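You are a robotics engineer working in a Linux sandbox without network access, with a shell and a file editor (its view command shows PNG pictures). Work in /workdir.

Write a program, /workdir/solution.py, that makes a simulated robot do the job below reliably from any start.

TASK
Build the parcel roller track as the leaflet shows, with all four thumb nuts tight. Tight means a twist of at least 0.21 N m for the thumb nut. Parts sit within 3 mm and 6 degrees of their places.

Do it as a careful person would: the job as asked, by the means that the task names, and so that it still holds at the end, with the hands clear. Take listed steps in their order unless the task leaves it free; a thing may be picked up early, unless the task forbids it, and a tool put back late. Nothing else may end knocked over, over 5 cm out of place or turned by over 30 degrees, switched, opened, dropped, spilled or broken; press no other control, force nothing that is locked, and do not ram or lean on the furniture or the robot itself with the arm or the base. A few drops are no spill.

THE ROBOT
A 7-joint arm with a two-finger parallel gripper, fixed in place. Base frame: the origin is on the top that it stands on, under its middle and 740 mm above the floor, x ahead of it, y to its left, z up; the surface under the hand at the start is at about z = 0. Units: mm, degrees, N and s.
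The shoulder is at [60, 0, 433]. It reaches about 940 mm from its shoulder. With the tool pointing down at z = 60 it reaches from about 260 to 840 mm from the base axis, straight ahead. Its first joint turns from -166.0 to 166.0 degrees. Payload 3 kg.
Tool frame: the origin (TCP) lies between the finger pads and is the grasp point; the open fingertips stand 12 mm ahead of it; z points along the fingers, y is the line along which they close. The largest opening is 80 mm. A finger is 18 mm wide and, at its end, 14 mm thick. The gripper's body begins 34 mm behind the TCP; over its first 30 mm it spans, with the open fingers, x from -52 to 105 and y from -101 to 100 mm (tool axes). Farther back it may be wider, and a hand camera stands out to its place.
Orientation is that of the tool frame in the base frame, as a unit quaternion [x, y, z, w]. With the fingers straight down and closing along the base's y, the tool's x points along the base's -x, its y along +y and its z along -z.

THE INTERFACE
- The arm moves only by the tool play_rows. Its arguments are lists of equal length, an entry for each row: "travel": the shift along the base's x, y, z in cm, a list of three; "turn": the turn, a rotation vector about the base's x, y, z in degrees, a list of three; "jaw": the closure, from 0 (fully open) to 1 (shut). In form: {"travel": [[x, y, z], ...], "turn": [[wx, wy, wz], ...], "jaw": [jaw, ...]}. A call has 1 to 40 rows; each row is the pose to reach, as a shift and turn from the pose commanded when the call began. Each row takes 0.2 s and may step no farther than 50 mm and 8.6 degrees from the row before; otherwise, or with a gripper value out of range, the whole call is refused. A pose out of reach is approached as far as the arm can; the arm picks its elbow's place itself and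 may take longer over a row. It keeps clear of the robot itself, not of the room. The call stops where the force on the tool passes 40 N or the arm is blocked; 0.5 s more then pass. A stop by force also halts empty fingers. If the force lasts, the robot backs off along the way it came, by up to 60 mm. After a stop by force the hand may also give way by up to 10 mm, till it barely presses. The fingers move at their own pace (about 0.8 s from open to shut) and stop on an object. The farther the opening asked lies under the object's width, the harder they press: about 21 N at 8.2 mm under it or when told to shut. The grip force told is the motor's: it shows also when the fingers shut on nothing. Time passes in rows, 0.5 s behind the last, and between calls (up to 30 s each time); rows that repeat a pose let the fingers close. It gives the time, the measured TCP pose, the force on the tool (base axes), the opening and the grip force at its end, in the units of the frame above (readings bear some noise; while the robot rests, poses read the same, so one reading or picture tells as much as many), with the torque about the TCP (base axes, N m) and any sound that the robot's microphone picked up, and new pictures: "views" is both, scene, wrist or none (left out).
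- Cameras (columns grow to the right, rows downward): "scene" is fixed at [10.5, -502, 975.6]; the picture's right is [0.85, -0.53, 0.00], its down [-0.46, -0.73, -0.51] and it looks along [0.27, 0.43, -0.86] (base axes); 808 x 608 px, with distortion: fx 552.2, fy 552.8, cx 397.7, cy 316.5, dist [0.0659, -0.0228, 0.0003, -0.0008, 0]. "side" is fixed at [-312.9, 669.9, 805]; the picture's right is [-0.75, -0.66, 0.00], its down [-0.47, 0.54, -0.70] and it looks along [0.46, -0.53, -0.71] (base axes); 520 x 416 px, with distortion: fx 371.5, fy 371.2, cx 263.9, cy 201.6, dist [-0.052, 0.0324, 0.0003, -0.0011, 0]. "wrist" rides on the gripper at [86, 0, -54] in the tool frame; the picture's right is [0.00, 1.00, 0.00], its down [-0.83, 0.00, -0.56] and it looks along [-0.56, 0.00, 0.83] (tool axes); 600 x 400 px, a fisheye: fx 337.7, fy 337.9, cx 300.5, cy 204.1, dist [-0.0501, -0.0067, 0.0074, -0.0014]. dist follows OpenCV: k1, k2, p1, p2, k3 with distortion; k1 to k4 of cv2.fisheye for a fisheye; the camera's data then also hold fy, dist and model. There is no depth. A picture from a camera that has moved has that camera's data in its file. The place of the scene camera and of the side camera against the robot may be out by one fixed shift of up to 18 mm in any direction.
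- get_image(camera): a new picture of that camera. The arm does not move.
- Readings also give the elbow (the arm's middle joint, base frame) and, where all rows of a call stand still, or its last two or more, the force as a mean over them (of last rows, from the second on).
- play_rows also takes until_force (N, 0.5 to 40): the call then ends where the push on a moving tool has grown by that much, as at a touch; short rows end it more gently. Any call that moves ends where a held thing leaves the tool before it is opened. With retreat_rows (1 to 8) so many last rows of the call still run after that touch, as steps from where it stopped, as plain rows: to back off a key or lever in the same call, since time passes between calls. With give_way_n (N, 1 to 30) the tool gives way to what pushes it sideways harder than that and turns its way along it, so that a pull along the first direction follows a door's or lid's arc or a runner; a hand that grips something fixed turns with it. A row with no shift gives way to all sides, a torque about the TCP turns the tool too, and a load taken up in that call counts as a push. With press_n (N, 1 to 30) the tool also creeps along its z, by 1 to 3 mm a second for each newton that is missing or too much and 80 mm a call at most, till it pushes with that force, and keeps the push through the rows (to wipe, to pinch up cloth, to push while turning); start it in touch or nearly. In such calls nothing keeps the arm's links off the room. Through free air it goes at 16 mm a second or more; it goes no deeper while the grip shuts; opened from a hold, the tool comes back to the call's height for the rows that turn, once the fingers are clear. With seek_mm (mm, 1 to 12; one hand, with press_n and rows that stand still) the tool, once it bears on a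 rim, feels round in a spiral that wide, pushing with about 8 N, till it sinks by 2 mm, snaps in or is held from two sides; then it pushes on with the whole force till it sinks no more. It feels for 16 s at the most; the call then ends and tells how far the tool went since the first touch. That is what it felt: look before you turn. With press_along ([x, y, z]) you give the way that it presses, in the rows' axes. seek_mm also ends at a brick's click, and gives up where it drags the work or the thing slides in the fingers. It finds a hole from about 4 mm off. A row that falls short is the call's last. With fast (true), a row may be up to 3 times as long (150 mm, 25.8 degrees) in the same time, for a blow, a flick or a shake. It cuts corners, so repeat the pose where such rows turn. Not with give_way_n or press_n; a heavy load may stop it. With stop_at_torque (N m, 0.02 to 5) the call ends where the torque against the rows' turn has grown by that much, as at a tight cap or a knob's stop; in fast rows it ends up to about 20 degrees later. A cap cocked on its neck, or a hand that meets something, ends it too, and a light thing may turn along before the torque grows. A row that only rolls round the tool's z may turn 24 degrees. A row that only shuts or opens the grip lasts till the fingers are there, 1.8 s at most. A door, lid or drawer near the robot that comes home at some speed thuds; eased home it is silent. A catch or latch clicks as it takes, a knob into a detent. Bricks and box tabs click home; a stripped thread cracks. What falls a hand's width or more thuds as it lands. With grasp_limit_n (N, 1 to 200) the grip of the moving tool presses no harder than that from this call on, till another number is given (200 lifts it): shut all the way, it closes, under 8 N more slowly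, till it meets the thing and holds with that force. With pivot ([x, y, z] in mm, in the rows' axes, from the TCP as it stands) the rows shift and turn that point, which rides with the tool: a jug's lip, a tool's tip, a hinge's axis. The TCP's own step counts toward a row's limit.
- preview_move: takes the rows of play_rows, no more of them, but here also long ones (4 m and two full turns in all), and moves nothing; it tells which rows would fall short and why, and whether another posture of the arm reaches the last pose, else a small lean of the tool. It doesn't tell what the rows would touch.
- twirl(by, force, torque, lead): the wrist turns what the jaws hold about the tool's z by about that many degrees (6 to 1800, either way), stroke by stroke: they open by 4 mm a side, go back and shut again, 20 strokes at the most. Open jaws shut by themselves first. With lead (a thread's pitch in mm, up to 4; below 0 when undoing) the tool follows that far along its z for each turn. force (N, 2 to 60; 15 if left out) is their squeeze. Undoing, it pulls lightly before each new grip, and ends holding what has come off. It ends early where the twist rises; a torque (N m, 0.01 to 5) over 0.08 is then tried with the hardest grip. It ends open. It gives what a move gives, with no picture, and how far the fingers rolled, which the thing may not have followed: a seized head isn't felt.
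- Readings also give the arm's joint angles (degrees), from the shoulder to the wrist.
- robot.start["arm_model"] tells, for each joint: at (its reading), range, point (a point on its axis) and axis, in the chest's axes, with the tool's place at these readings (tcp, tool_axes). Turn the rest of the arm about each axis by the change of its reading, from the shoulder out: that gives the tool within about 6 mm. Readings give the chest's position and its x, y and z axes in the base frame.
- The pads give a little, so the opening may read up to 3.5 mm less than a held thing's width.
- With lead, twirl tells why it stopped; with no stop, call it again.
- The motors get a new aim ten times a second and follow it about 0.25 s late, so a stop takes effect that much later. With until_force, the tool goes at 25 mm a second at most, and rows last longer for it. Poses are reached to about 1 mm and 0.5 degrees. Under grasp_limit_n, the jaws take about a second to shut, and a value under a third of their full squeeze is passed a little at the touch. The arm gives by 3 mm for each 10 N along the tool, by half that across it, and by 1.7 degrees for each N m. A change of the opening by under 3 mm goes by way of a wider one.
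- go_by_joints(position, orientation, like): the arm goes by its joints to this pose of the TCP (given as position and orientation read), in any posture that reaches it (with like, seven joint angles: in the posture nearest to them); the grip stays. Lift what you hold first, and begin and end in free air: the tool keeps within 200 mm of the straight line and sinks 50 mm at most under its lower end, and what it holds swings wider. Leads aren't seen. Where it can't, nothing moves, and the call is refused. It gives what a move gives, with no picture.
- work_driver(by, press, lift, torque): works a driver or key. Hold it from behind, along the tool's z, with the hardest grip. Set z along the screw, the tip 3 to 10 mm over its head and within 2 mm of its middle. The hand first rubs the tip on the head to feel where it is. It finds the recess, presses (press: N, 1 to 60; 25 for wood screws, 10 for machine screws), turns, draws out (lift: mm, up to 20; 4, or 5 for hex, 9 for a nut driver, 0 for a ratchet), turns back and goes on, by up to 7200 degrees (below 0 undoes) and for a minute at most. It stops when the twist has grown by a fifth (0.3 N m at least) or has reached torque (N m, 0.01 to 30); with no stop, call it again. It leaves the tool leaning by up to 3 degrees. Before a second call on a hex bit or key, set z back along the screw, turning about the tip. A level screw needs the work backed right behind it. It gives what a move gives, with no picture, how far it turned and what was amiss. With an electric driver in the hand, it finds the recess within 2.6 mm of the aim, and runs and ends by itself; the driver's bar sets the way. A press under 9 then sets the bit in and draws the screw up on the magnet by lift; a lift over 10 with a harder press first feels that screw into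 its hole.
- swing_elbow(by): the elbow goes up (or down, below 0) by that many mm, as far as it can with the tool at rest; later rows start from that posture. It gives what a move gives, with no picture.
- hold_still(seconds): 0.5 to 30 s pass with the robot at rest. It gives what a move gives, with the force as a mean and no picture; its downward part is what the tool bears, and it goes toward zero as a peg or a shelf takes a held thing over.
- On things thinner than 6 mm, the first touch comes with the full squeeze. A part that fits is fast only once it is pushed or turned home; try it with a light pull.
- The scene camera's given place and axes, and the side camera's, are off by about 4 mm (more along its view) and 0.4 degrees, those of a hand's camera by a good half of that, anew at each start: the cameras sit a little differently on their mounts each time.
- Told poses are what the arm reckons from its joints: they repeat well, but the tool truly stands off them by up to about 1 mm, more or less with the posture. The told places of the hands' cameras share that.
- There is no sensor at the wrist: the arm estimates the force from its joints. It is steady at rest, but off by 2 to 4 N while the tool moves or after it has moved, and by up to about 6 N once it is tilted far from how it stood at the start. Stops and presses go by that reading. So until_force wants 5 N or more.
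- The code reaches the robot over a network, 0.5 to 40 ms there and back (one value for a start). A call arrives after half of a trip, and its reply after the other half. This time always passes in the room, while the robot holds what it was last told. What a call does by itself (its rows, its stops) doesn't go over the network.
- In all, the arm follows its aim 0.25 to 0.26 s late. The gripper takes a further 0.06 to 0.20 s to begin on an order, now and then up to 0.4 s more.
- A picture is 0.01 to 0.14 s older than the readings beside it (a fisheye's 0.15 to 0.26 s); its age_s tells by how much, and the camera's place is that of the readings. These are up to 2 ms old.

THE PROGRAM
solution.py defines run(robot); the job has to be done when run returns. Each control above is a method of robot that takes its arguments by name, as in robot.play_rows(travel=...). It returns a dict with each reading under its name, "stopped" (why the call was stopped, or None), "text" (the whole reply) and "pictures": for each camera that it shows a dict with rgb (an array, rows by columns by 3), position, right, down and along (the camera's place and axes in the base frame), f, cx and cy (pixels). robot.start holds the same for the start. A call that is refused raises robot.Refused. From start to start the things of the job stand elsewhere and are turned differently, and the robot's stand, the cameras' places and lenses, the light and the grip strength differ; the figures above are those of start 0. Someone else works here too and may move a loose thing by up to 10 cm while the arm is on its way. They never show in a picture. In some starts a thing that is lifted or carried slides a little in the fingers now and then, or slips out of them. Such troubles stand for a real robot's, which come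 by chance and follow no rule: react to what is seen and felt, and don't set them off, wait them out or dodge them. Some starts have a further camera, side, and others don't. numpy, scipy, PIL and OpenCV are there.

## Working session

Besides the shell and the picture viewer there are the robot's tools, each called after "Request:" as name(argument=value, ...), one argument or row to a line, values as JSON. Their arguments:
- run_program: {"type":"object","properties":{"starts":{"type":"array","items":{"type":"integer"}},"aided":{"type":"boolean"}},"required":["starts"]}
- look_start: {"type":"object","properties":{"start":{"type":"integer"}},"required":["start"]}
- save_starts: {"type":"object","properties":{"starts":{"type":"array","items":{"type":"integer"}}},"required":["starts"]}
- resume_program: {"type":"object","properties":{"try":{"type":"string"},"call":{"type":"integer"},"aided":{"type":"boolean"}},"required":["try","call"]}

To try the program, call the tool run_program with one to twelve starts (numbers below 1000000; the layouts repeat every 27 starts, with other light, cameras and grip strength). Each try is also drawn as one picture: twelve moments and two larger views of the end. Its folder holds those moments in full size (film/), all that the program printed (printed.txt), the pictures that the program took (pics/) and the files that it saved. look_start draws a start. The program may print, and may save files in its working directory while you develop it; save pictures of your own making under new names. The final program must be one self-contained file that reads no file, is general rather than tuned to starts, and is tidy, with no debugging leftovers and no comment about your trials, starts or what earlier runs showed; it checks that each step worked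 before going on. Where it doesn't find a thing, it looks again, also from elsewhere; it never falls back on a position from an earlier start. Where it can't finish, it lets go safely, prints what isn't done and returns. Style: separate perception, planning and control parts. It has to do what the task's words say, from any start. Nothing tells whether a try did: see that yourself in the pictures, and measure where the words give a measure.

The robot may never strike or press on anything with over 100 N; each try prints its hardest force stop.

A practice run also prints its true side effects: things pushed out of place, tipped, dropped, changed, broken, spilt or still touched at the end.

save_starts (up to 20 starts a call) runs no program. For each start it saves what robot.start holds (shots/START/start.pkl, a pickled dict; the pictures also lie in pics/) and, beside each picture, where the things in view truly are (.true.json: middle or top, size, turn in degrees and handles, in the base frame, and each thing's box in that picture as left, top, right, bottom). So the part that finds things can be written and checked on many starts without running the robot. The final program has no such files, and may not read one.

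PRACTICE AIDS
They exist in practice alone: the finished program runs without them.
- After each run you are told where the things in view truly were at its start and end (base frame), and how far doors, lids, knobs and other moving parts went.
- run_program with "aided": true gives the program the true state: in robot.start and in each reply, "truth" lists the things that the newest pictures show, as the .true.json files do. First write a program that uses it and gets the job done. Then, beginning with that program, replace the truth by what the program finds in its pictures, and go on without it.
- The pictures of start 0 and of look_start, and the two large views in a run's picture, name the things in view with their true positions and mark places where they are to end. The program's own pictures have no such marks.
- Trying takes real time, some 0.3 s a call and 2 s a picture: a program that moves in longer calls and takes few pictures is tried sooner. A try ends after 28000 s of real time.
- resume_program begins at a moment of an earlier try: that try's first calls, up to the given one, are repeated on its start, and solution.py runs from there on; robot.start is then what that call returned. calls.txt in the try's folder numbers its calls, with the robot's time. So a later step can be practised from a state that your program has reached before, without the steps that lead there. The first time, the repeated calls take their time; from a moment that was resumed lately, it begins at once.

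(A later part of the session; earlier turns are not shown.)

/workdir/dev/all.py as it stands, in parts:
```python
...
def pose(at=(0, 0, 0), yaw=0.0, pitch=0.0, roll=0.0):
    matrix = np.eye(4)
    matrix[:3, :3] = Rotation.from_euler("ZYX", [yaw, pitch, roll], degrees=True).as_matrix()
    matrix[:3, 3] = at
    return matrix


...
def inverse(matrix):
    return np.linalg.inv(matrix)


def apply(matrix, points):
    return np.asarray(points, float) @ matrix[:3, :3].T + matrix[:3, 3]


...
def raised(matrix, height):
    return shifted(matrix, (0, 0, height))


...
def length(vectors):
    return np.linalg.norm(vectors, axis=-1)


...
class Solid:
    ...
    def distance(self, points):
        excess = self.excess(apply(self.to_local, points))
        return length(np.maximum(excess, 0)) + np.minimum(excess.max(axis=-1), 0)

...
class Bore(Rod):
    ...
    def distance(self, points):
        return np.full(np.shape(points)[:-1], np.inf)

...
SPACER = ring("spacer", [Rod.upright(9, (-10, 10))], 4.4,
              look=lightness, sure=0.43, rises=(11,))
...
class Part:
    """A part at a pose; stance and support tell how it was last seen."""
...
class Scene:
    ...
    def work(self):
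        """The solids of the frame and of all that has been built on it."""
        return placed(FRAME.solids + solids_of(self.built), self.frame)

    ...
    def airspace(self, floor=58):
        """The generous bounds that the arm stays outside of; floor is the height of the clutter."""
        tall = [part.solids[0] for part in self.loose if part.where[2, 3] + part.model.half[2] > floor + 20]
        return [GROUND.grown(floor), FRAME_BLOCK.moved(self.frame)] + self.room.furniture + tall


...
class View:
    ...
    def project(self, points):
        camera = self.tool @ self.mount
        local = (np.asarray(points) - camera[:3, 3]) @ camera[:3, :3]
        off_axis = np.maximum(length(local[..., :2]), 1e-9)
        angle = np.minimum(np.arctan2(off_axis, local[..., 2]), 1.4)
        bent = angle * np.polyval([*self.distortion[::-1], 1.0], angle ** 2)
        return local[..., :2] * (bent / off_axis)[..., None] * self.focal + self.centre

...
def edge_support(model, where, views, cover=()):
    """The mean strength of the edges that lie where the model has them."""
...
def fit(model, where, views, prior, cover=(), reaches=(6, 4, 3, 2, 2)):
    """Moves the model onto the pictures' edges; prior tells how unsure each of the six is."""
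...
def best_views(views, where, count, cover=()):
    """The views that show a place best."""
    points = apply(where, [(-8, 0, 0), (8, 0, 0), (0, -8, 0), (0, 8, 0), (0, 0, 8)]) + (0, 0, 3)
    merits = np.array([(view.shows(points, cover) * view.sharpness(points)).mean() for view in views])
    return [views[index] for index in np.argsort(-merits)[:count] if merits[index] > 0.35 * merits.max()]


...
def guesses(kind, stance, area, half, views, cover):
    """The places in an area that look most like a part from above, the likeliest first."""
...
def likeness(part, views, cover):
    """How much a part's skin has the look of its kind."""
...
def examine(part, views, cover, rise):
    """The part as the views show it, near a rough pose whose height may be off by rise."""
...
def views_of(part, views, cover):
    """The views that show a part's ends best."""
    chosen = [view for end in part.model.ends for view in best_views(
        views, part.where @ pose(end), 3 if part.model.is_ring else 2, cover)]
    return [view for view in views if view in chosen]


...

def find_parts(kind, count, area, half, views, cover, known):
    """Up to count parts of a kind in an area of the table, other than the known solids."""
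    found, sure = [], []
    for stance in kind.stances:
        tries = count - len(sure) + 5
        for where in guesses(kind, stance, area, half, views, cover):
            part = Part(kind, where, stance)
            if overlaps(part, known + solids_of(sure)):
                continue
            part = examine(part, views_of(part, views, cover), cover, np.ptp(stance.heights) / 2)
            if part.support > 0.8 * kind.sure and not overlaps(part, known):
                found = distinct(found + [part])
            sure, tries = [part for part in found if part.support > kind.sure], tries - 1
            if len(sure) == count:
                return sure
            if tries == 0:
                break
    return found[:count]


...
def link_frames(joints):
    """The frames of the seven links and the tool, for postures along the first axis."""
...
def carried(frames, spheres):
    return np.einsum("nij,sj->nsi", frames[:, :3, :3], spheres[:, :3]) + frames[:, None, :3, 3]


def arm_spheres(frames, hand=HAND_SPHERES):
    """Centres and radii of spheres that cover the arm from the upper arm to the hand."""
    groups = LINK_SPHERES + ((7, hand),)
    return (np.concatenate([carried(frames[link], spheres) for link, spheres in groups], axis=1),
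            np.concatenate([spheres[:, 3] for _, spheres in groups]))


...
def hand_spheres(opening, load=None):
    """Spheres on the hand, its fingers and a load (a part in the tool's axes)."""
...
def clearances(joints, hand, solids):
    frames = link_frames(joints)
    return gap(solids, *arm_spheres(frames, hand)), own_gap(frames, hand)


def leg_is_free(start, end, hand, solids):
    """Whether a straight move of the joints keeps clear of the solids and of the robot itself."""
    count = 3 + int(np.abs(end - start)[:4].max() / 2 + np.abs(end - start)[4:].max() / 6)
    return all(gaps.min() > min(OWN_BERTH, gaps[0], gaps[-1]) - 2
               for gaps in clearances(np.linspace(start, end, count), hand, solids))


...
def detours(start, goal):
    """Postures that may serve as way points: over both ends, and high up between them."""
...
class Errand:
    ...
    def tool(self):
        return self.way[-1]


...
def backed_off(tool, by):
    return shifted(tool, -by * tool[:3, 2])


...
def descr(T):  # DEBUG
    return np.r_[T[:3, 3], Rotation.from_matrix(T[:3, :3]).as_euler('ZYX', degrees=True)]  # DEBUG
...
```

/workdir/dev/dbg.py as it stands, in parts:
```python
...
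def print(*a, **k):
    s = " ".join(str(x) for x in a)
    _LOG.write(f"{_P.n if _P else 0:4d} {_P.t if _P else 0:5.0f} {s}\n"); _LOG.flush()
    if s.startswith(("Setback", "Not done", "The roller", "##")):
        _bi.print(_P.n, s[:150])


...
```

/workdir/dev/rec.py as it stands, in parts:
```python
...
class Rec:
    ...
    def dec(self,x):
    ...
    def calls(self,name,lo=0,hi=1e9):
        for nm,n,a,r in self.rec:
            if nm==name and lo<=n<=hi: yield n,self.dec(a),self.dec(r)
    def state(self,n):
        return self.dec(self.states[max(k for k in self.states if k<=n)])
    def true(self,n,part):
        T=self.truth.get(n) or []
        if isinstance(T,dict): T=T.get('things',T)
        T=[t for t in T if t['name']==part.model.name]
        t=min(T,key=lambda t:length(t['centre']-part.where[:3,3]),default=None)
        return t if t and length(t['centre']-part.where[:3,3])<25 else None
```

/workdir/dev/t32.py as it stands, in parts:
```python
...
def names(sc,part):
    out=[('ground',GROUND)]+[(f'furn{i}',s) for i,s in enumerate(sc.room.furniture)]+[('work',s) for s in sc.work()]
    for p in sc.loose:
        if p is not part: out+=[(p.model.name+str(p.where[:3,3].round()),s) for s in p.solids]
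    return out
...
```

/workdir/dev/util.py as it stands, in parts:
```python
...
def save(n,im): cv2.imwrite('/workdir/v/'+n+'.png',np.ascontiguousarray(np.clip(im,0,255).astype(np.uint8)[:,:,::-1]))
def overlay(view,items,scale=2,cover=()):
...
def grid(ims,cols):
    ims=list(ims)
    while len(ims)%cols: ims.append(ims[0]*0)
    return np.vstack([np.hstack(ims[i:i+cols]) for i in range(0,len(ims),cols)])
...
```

View /workdir/v/a.png

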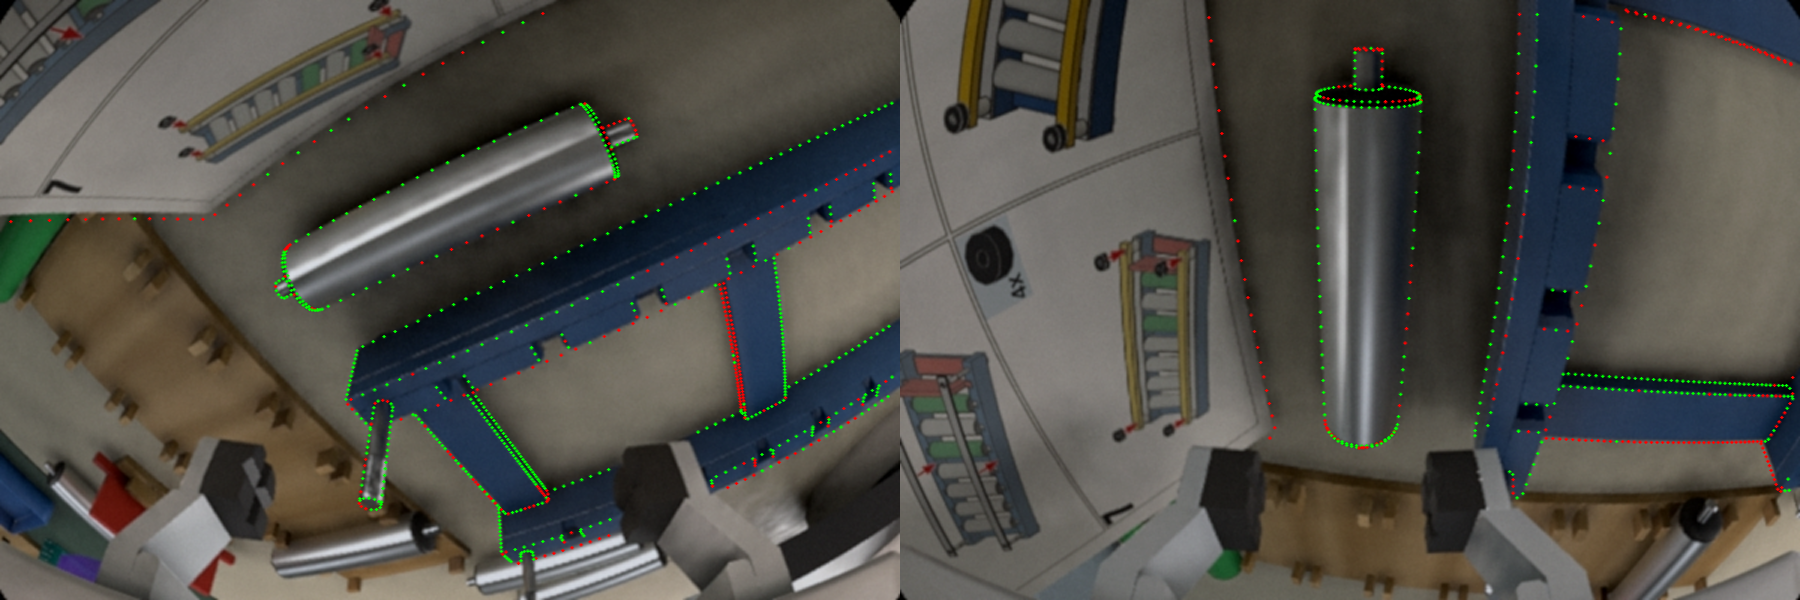

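```bash
cd /workdir/dev; cat > t44.py <<'E'
from rec import *
from t32 import names
r=Rec('036_start2'); sc=r.state(37)[0]
hv={n:a[1][-1] for n,a,res in r.calls('examine',0,90) if a[3]==5}
part=min(sc.loose,key=lambda p:length(p.where[:3,3]-(438,267,15)))
for n,at in ((42,(436.3,267.1,30)),(56,(435.8,266.8,31.5)),(70,(436.7,267.2,29.8)),(83,None)):
    T=hv[n].tool.copy()
    T[:3,3]=at if at else raised(backed_off(T,-55),-25)[:3,3]
    print(descr(T),'stud',apply(inverse(T)@sc.frame,[(-172,78,90),(-172,78,70)]).round(1).tolist())
    H=hand_spheres(36); C=carried(T[None],H)
    print('  ',sorted([(round((s.distance(C)-H[:,3]).min(),1),nm) for nm,s in names(sc,part)])[:4])
E
OMP_NUM_THREADS=1 python3 t44.py; ls ../runs/036_start2/film; python3 - <<'E'
import cv2,glob,numpy as np
f=sorted(glob.glob('/workdir/runs/036_start2/film/*'))
print([cv2.imread(x).shape for x in f][:3])
E
```

```text
[ 436.3   267.1    30.    -92.91    0.22 -168.23] stud [[-58.0, 43.0, -70.0], [-57.9, 47.1, -50.4]]
   [(np.float64(-2.8), 'work'), (np.float64(2.0), 'furn4'), (np.float64(13.9), 'ground'), (np.float64(24.8), 'work')]
[ 435.8   266.8    31.5   -93.61    1.28 -167.94] stud [[-58.7, 43.4, -67.8], [-58.2, 47.6, -48.2]]
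   [(np.float64(-1.6), 'work'), (np.float64(3.7), 'furn4'), (np.float64(15.2), 'ground'), (np.float64(25.9), 'work')]
[ 436.7   267.2    29.8   -93.43    1.49 -168.35] stud [[-58.7, 44.3, -69.1], [-58.2, 48.3, -49.5]]
   [(np.float64(-2.7), 'work'), (np.float64(1.4), 'furn4'), (np.float64(13.6), 'ground'), (np.float64(25.8), 'work')]
[ 438.27  287.32   22.88  -94.17    5.48 -168.33] stud [[-42.4, 44.1, -73.8], [-40.5, 48.2, -54.3]]
   [(np.float64(-3.2), 'furn4'), (np.float64(-3.0), 'work'), (np.float64(6.3), 'ground'), (np.float64(9.1), 'work')]
00_0s.png
01_12s.png
02_30s.png
03_42s.png
04_76s.png
05_115s.png
06_138s.png
07_166s.png
08_185s.png
09_206s.png
10_250s.png
11_271s.png
[(400, 640, 3), (400, 640, 3), (400, 640, 3)]
```

View /workdir/runs/036_start2/film.png

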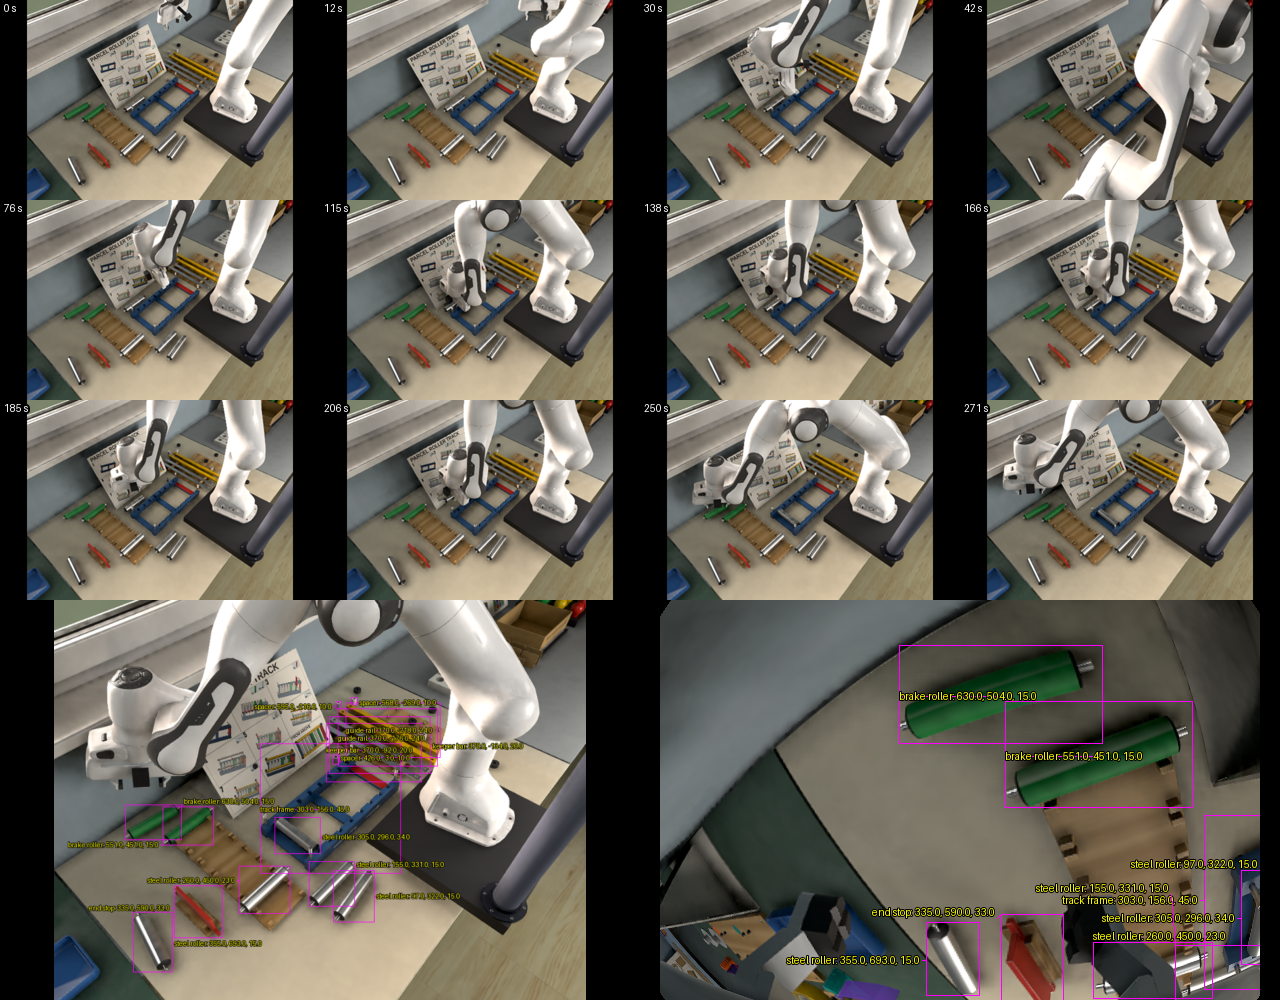

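```bash
cd /workdir/dev; cat >> t44.py <<'E'
    W=sc.work(); D=np.array([s.distance(C[0])-H[:,3] for s in W])
    for i,j in zip(*np.unravel_index(np.argsort(D.ravel())[:3],D.shape)): print('      ',i,H[j],D[i,j].round(1),apply(inverse(sc.frame),C[0,j]))
E
OMP_NUM_THREADS=1 python3 t44.py | grep -v furn; cat > t45.py <<'E'
from rec import *
for run,n in (('036_start2',112),('036_start23',60),('036_start24',41)):
    r=Rec(run); k=min(k for k in r.states if k>=n); sc,todo,_,load,J=r.dec(r.states[k]); print(run,k,J.round(),descr(link_frames(J)[-1][0]))
    H=hand_spheres(62); A=sc.airspace()
    C,R=arm_spheres(link_frames(J),H); print('  ',[(round((s.distance(C[0])-R).min()),int((s.distance(C[0])-R).argmin())) for s in A])
    for d in detours(J,np.array([50,10,0,150,0,20,0.]))[:4]: print('   ',d.round(),[round(g[0]) for g in clearances(d[None],H,A)],leg_is_free(J,d,H,A))
E
OMP_NUM_THREADS=1 python3 t45.py; for s in 23 24; do echo == $s; sed 's/; the commanded pose[^[]*/ /; s/stopped in row//' ../runs/036_start$s/log.txt | cut -c1-130 | sed -n '3,34p'; done
```

```text
[ 436.3   267.1    30.    -92.91    0.22 -168.23] stud [[-58.0, 43.0, -70.0], [-57.9, 47.1, -50.4]]
       1 [  6.  41. -19.   3.] -2.8 [-107.77   87.92   40.21]
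       1 [  0.  41. -19.   3.] -2.7 [-113.76   88.15   40.24]
       1 [ -6.  41. -19.   3.] -2.5 [-119.76   88.38   40.26]
[ 435.8   266.8    31.5   -93.61    1.28 -167.94] stud [[-58.7, 43.4, -67.8], [-58.2, 47.6, -48.2]]
       1 [  6.  41. -19.   3.] -1.6 [-107.82   87.32   41.38]
       1 [  0.  41. -19.   3.] -1.5 [-113.81   87.62   41.51]
       1 [ -6.  41. -19.   3.] -1.4 [-119.8    87.92   41.65]
[ 436.7   267.2    29.8   -93.43    1.49 -168.35] stud [[-58.7, 44.3, -69.1], [-58.2, 48.3, -49.5]]
       1 [  6.  41. -19.   3.] -2.7 [-108.05   88.29   39.97]
       1 [  0.  41. -19.   3.] -2.4 [-114.04   88.58   40.13]
       1 [ -6.  41. -19.   3.] -2.1 [-120.03   88.86   40.28]
[ 438.27  287.32   22.88  -94.17    5.48 -168.33] stud [[-42.4, 44.1, -73.8], [-40.5, 48.2, -54.3]]
       1 [  6.  43. -27.   3.] -3.0 [-127.58   85.91   39.97]
       1 [  0.  43. -27.   3.] -2.5 [-133.54   86.27   40.54]
       1 [ -6.  43. -27.   3.] -1.9 [-139.5    86.63   41.12]
036_start2 114 [  43.   50.    1.   94.   -3.   21. -104.] [ 584.88  504.92  134.39  -30.45   -4.67 -165.59]
   [(56, 37), (157, 27), (18, 33), (26, 16), (258, 19), (654, 0), (51, 32)]
    [  42.   40.    2.   97.   -3.   28. -104.] [-18, 415] True
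    [  43.   38.    0.  112.   -3.   15. -104.] [21, 353] True
    [  43.   20.    1.  128.   -3.   17. -104.] [50, 320] False
    [ 45.  -5.   5. 150.   1.  35.  -0.] [178, 226] False
036_start23 60 [   9.    5.   -1.  154.    0.   21. -111.] [466.51  62.66 202.46 -60.17   0.12 179.94]
   [(132, 72), (111, 37), (81, 28), (21, 28), (848, 11), (380, 33), (16, 19)]
    [   7.  -10.    1.  153.    1.   37. -112.] [22, 211] True
    [  -1.   -1.   10.  155.    1.   26. -112.] [24, 190] True
    [   8.  -14.    1.  154.    1.   40. -112.] [34, 205] True
    [ 45.  -5.   5. 150.   1.  35.  -0.] [155, 226] True
036_start24 43 [51. 60.  2. 74. -2. 31. 83.] [540.83 623.81 135.19 150.01   1.72 165.07]
   [(57, 72), (85, 19), (98, 32), (62, 32), (334, 27), (502, 0), (18, 35)]
    [50. 50.  3. 78. -3. 37. 84.] [36, 457] True
    [50. 46.  2. 97. -2. 23. 84.] [42, 400] False
    [ 49.  27.   3. 115.  -2.  23.  84.] [106, 364] True
    [ 45.  -5.   5. 150.   1.  35.  -0.] [178, 226] True
== 23
  38    90 ## case spacer [433. -54.  17.] 99
  41   102    see [435.7 -47.2  14.   -2.6  72.1 177.4] [ 2.2  6.3 -3.1] 0.0 0.36
  47   115    search [(array([455. ,  81.7,  47. ,  -1.5,  10.8,  32.7]), 0.38)]
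  47   115 Setback: the spacer was not where it had been seen.
  52   130    see [457.8  74.8  42.2  -0.9  11.7  33.7] [ 2.8 -6.8 -4.8] 0.0 0.26
  59   140    search [(array([322.1,  62.8,   7.2,  84. ,  76.1,  -4.5]), 0.59)]
  59   140 Setback: the spacer was not where it had been seen.
  60   143 Setback: there is no free way for the arm.
  61   144 Setback: there is no free way for the arm.
  61   144 ## case spacer [ 273. -248.    9.] 2
  64   150    see [ 273.7 -247.9    9.9   -0.     0.5   -0.6] [1.  0.1 0.6] 0.63 0.63
  64   150    pick 2 [ 0. 11.  0.] 1 27 [ -46.   21.   -2.  164.    0.   -5. -168.]
  68   157    see [ 273.7 -247.9   10.2   -0.     0.    -0.7] [-0.   0.   0.3] 0.6 0.58
  72   163    miss [ 0.4  0.4 -0.3]
  73   164    gap 17.1
  75   167    place 0 2 [ 71.  23.  -1. 142.   1.  15.  97.]
  81   178    held [-0.  -0.   0.6  0.  -0.3 -0.1] 0.7
  81   178    frame 1.7 0.55
  81   178    set down [-57.1 455.2  20. ] 0
  92   194    search [(array([-56.9, 455.6,   9.5,  -0. ,  -0. ,   0. ]), 0.51)]
  92   194 ## ok
  92   194 ## case spacer [ 337. -222.   10.] 1
  96   202    see [ 337.1 -221.3   10.5   -0.     0.2   -0.6] [0.5 0.5 0.9] 0.65 0.65
  96   202    pick 1 [ 0. 11.  0.] 1 27 [-36.  22.  -2. 160.   0.  -2. -38.]
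  99   205    see [ 337.5 -221.5    9.4   -0.     0.5   -0.6] [ 0.3 -0.1 -1. ] 0.6 0.58
 102   210    miss [-0.2 -0.1  0.4]
 103   211    gap 16.8
 105   214    place 0 2 [ 71.  23.  -1. 142.   1.  15.  97.]
 110   221    held [-0.4 -0.   1.  -0.  -0.5 -0. ] 0.67
 110   221    frame 1.0 0.54
 110   221    set down [ 22.7 471.2  20.4] 1
 121   239    search [(array([ 23.4, 471.6,   9. ,  -0. ,  -0. ,   0. ]), 0.44)]
== 24
  36    81 ## case brake roller [548. 655.  17.] 18
  40   103    see [549.3 655.   15.7  88.7   0.1   0. ] [ 0.9  0.4 -1.6] 0.57 0.57
  40   103    pick 20 [43.  4.  0.] 6 42 [  50.   71.    6.   55.  -14.   53. -194.]
  41   108 Setback: there is no free way for the arm.
  43   111 Setback: there is no free way for the arm.
  44   116 Setback: there is no free way for the arm.
  45   121 Setback: there is no free way for the arm.
  45   121 ## case end stop [336. 790.  31.] 15
  50   137    see [334.4 789.7  30.3   0.1  -0.   -0. ] [-1.2 -0.7 -0.9] 0.51 0.51
  50   137    pick 15 [  0.  19. -12.] 22 24 [ 73.  65.  -2.  69. -10.  26. -98.]
  53   143    see [335.1 790.1  32.4   0.1  -0.   -0. ] [0.7 0.4 2.1] 0.42 0.35
  56   148    miss [ 0.2 -0.1  0.6]
  57   149    gap 8.1
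  59   152    place 1 2 [ 30.  10.   4. 157.  13.  24.  18.]
  64   159    held [ 1.5  0.1 -0.2  0.1 -0.   0. ] 0.6
  64   159    frame 0.5 0.61
  68   169    wiggled to -4.9
  70   170    held [ 0.1  0.  -0.2  0.   0.  -0.1] 0.61
  70   170    ends [0.3 0.1]
  75   176    frame 0.4 0.61
  75   176    seat [-1.2 -0.2 -1.  -0.5  0.2  1.5] 0.47
  75   176 ## ok
  75   176 ## case thumb nut [ 423. -152.    8.] 2
  78   183    see [ 424.6 -154.5   14.3    1.7   -0.9   13.3] [ 1.3 -2.4  5.8] 0.5 0.5
  78   183    pick 2 [-0.  10.5  0. ] 13 37 [-60.  28.  27. 148.  -5.  14.  88.]
  84   194    see [ 423.1 -151.9   11.5    0.5   -1.2   45.1] [-1.6  2.6 -2.8] 0.67 0.67
  87   200    stop:  12: the force on the tool changed by as much as was asked [ 423.3 -165.7   25.2]
  87   200    miss [-0.2 -0.3  8.9]
  90   203 Setback: something was in the way of the fingers at the thumb nut.
  95   212    see [ 423.8 -151.8   10.3    0.4   -1.2   45. ] [ 0.7  0.1 -1.2] 0.66 0.66
  95   212    pick 7 [-0.  10.5 38. ] 10 37 [-54.  28.  22. 154.   1.  -2.  48.]
  99   218    see [ 423.1 -152.    11.3    1.2   -0.5   45.3] [-0.7 -0.2  0.9] 0.6 0.61
```

```bash
cd /workdir/dev; cat > t45.py <<'E'
from rec import *
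for run,n,G,op in (('036_start2',112,[56,58,-13,92,21,7,-194],62),('036_start24',41,[50,71,6,55,-14,53,-194],42)):
    r=Rec(run); k=min(k for k in r.states if k>=n); sc,todo,_,load,J=r.dec(r.states[k]); G=np.array(G,float); print(run,k,J.round(),descr(link_frames(G)[-1][0]))
    H=hand_spheres(op); A=sc.airspace()
    C,R=arm_spheres(link_frames(G),H); print('  ',[(round((s.distance(C[0])-R).min()),int((s.distance(C[0])-R).argmin())) for s in A])
    for d in detours(G,J): print('   ',d.round(),[round(g[0]) for g in clearances(d[None],H,A)],round(clearances(np.linspace(G,d,20),H,A)[0].min()),round(clearances(np.linspace(J,d,20),H,A)[0].min()))
E
OMP_NUM_THREADS=1 python3 t45.py
```

```text
036_start2 114 [  43.   50.    1.   94.   -3.   21. -104.] [609.59 499.55 100.15  46.47 -24.62 173.53]
   [(25, 58), (132, 12), (22, 27), (41, 15), (259, 19), (664, 0), (45, 32)]
    [  59.   46.  -16.   98.   19.   13. -192.] [-10, 403] -10 -10
    [  57.   46.  -11.  111.   22.   -0. -197.] [-5, 317] -5 -5
    [  63.   28.  -17.  129.   22.   -0. -197.] [47, 313] 3 17
    [  42.   40.    2.   97.   -3.   28. -104.] [-18, 415] -18 -18
    [  43.   38.    0.  112.   -3.   15. -104.] [21, 353] 3 18
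    [  43.   20.    1.  128.   -3.   17. -104.] [50, 320] 1 13
    [  42.  -20.    0.  157.    0.   44. -194.] [202, 190] 2 -14
    [  42.   -3.    0.  139.    0.   44. -194.] [126, 281] 1 -15
    [  42.  -13.    0.  138.    0.   55. -194.] [168, 284] -12 -29
    [  42.  -20.    0.  157.    0.   44. -149.] [182, 190] -9 -9
    [  42.   -3.    0.  139.    0.   44. -149.] [108, 281] -11 -12
    [  42.  -13.    0.  138.    0.   55. -149.] [155, 284] -25 -26
    [  42.  -20.    0.  157.    0.   44. -104.] [196, 190] -16 -1
    [  42.   -3.    0.  139.    0.   44. -104.] [121, 281] -19 -3
    [  42.  -13.    0.  138.    0.   55. -104.] [166, 284] -28 -19
    [  44.  -20.    0.  157.    0.   44. -194.] [208, 190] 5 -11
    [  44.   -3.    0.  139.    0.   44. -194.] [134, 281] 6 -14
    [  44.  -13.    0.  138.    0.   55. -194.] [175, 284] -10 -27
    [  44.  -20.    0.  157.    0.   44. -149.] [190, 190] -5 -6
    [  44.   -3.    0.  139.    0.   44. -149.] [118, 281] -7 -9
    [  44.  -13.    0.  138.    0.   55. -149.] [163, 284] -20 -23
    [  44.  -20.    0.  157.    0.   44. -104.] [202, 190] -13 2
    [  44.   -3.    0.  139.    0.   44. -104.] [129, 281] -15 -1
    [  44.  -13.    0.  138.    0.   55. -104.] [173, 284] -27 -16
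    [  43.  -20.    0.  157.    0.   44. -194.] [205, 190] 3 -13
    [  43.   -3.    0.  139.    0.   44. -194.] [130, 281] 4 -14
    [  43.  -13.    0.  138.    0.   55. -194.] [171, 284] -11 -29
    [  43.  -20.    0.  157.    0.   44. -149.] [186, 190] -7 -8
    [  43.   -3.    0.  139.    0.   44. -149.] [113, 281] -9 -10
    [  43.  -13.    0.  138.    0.   55. -149.] [159, 284] -22 -25
    [  43.  -20.    0.  157.    0.   44. -104.] [199, 190] -14 0
    [  43.   -3.    0.  139.    0.   44. -104.] [125, 281] -17 -2
    [  43.  -13.    0.  138.    0.   55. -104.] [169, 284] -27 -17
    [  56.   -5.   -6.  150.    7.   15. -134.] [152, 226] -6 4
    [  56.   -5.   -6.  150.   14.   15. -163.] [156, 226] -2 0
    [  43.   -5.    0.  150.   -1.   15. -164.] [138, 227] -9 -14
    [  43.   -5.    0.  150.   -2.   15. -135.] [125, 225] -16 -9
036_start24 43 [51. 60.  2. 74. -2. 31. 83.] [535.17 617.23  96.45  74.19   0.32 174.22]
   [(24, 72), (98, 19), (63, 27), (66, 15), (299, 33), (493, 0), (13, 32)]
    [  49.   60.    8.   62.  -14.   57. -194.] [8, 479] 8 -19
    [  49.   53.    6.   85.  -15.   41. -191.] [-15, 413] -24 -27
    [  48.   34.    6.  106.  -14.   39. -191.] [59, 385] -10 -13
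    [50. 50.  3. 78. -3. 37. 84.] [36, 457] -24 18
    [50. 46.  2. 97. -2. 23. 84.] [42, 400] -25 13
    [ 49.  27.   3. 115.  -2.  23.  84.] [109, 364] -22 17
    [  52.  -20.    0.  157.    0.   44. -194.] [223, 190] 5 18
    [  52.   -3.    0.  139.    0.   44. -194.] [183, 281] 3 18
    [  52.  -13.    0.  138.    0.   55. -194.] [216, 284] 8 18
    [ 52. -20.   0. 157.   0.  44. -56.] [223, 190] -9 18
    [ 52.  -3.   0. 139.   0.  44. -56.] [180, 281] -13 18
    [ 52. -13.   0. 138.   0.  55. -56.] [213, 284] -6 18
    [ 52. -20.   0. 157.   0.  44.  83.] [223, 190] -14 18
    [ 52.  -3.   0. 139.   0.  44.  83.] [216, 281] -21 18
    [ 52. -13.   0. 138.   0.  55.  83.] [247, 284] -15 18
    [  52.  -20.    0.  157.    0.   44. -194.] [223, 190] 5 18
    [  52.   -3.    0.  139.    0.   44. -194.] [183, 281] 3 18
    [  52.  -13.    0.  138.    0.   55. -194.] [216, 284] 8 18
    [ 52. -20.   0. 157.   0.  44. -56.] [223, 190] -9 18
    [ 52.  -3.   0. 139.   0.  44. -56.] [180, 281] -13 18
    [ 52. -13.   0. 138.   0.  55. -56.] [213, 284] -6 18
    [ 52. -20.   0. 157.   0.  44.  83.] [223, 190] -14 18
    [ 52.  -3.   0. 139.   0.  44.  83.] [215, 281] -21 18
    [ 52. -13.   0. 138.   0.  55.  83.] [247, 284] -15 18
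    [  52.  -20.    0.  157.    0.   44. -194.] [223, 190] 5 18
    [  52.   -3.    0.  139.    0.   44. -194.] [183, 281] 3 18
    [  52.  -13.    0.  138.    0.   55. -194.] [216, 284] 8 18
    [ 52. -20.   0. 157.   0.  44. -56.] [223, 190] -9 18
    [ 52.  -3.   0. 139.   0.  44. -56.] [180, 281] -13 18
    [ 52. -13.   0. 138.   0.  55. -56.] [213, 284] -6 18
    [ 52. -20.   0. 157.   0.  44.  83.] [223, 190] -14 18
    [ 52.  -3.   0. 139.   0.  44.  83.] [215, 281] -21 18
    [ 52. -13.   0. 138.   0.  55.  83.] [247, 284] -15 18
    [ 50.  -5.   3. 150.  -5.  15.  -9.] [192, 220] -11 18
    [  50.   -5.    3.  150.   -9.   15. -100.] [189, 214] -7 18
    [  51.   -5.    1.  150.   -1.   15. -103.] [178, 227] -8 18
    [ 51.  -5.   1. 150.  -1.  15. -11.] [184, 226] -11 18
```

```bash
cd /workdir/dev; cat > t46.py <<'E'
from rec import *
r=Rec('036_start23')
for n,a,res in r.calls('find_parts',0,40):
    if a[0] is SPACER:
        print([(descr(p.where).round(),round(p.support,2),SPACER.stances.index(p.stance)) for p in res])
        kind,count,area,half,views,cover,known=a
        ims=[]
        for at in ((216,-221,9),res[-1].where[:3,3]):
            for si,st in enumerate(SPACER.stances):
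                G=guesses(kind,st,area,half,views,cover)
                idx=[i for i,g in enumerate(G) if length(g[:2,3]-at[:2])<10]
                for i in idx[:2]:
                    p=Part(kind,G[i],st); vs=views_of(p,views,cover); q=examine(p,vs,cover,np.ptp(st.heights)/2)
                    print(si,i,descr(G[i]).round(),descr(q.where).round(),round(q.support,2),round(edge_support(kind,q.where,vs,cover),2),round(likeness(q,vs,cover),2))
            for v in best_views(views,pose(at),4,cover):
                u=v.project(np.array(at,float)).astype(int); ims.append(cv2.resize(cv2.getRectSubPix(v.image,(60,60),tuple(map(float,u))),None,fx=5,fy=5,interpolation=cv2.INTER_CUBIC))
        save('a',grid(ims,4))
E
OMP_NUM_THREADS=1 python3 t46.py
```

```text
[(array([ 337., -222.,   10.,   -0.,    1.,   -1.]), 0.58, 1), (array([ 339., -271.,    9.,   -0.,    1.,   -1.]), 0.54, 1), (array([ 273., -248.,    9.,    0.,    1.,    1.]), 0.49, 1), (array([433., -54.,  17.,  -6.,  84., 174.]), 0.35, 2)]
0 4 [ 208. -221.   14.   -0.    0.    0.] [ 209. -220.   13.   -0.   -0.    0.] 0.27 0.27 0.64
1 4 [ 208. -221.   14.   -0.    0.    0.] [ 213. -220.   10.    0.  -22.   -0.] 0.33 0.33 0.69
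2 82 [ 212. -221.   13.  160.   90.    0.] [ 214. -220.   14.  -18.   77.  172.] 0.0 0.31 0.23
2 83 [ 212. -221.   13. -110.   90.    0.] [ 216. -221.    8.   66.   88.  165.] 0.47 0.47 0.32
3 33 [ 221. -221.   41.   -0.    0.    0.] [ 216. -221.   17.   -4.   21.  -20.] 0.0 0.26 0.28
0 13 [428. -56.  14.  -0.   0.   0.] [432. -49.   8.  -0.  -0.  -0.] 0.0 0.23 -0.06
1 13 [428. -56.  14.  -0.   0.   0.] [429. -44.  11.  -1. -10.  10.] 0.0 0.31 0.16
2 58 [428. -56.  13.  58.  90.   0.] [433. -53.  14.  13.  80.   2.] 0.0 0.3 -1.24
2 59 [428. -56.  13. 148.  90.   0.] [433. -54.  17.  -6.  84. 174.] 0.35 0.35 0.39<sys>:0: UserWarning: Gimbal lock detected. Setting third angle to zero since it is not possible to uniquely determine all angles.
```

View /workdir/v/a.png

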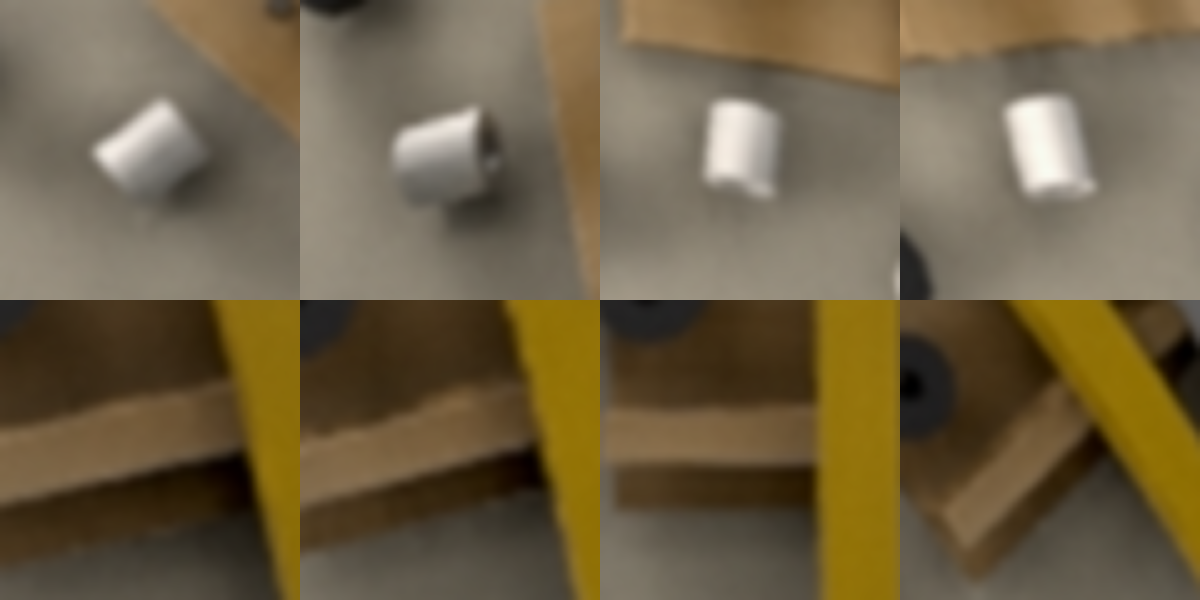

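```bash
cd /workdir/dev; cat > t47.py <<'E'
from rec import *
r=Rec('036_start8'); ims=[]
for n,a,res in r.calls('fit_seated'):
    kind,seat,views,cover=a
    print(n,descr(inverse(seat)@res.where),res.support,r.true(n,res))
    for vs in ([views[0]],[views[1]],views):
        f=fit(kind,seat,vs,(1,1,2,0,1.5,.5),cover); print('  near',descr(inverse(seat)@f.where),round(f.support,2),f.spread)
    ims+=[overlay(v,[(kind,res.where)],1.5,cover) for v in views]
r=Rec('036_start23')
for n,a,res in r.calls('find_parts',55,60):
    ims+=[overlay(v,[(SPACER,res[0].where)],1.5) for v in a[4]]
save('a',grid(ims,2))
E
OMP_NUM_THREADS=1 python3 t47.py
```

```text
83 [ 1.2   0.37  2.06 -0.32 -1.8   0.  ] 0.46399106330193696 {'name': 'steel roller', 'centre': [308.0, 402.0, 34.0], 'size': [30.0, 156.0, 30.0], 'yaw': -88.0, 'tilt': 34, 'foot_top_z': [13.0, 55.0]}
  near [ 0.23  0.69  0.01 -0.05 -0.1  -0.  ] 0.49 [0.91 0.18 0.95 0.   0.96 0.21]
  near [ 1.02  0.85  1.35 -0.2  -1.76 -0.01] 0.45 [0.28 0.49 0.68 0.   0.44 0.32]
  near [ 1.2   0.37  2.06 -0.32 -1.8   0.  ] 0.46 [0.18 0.13 0.31 0.   0.26 0.15]
```

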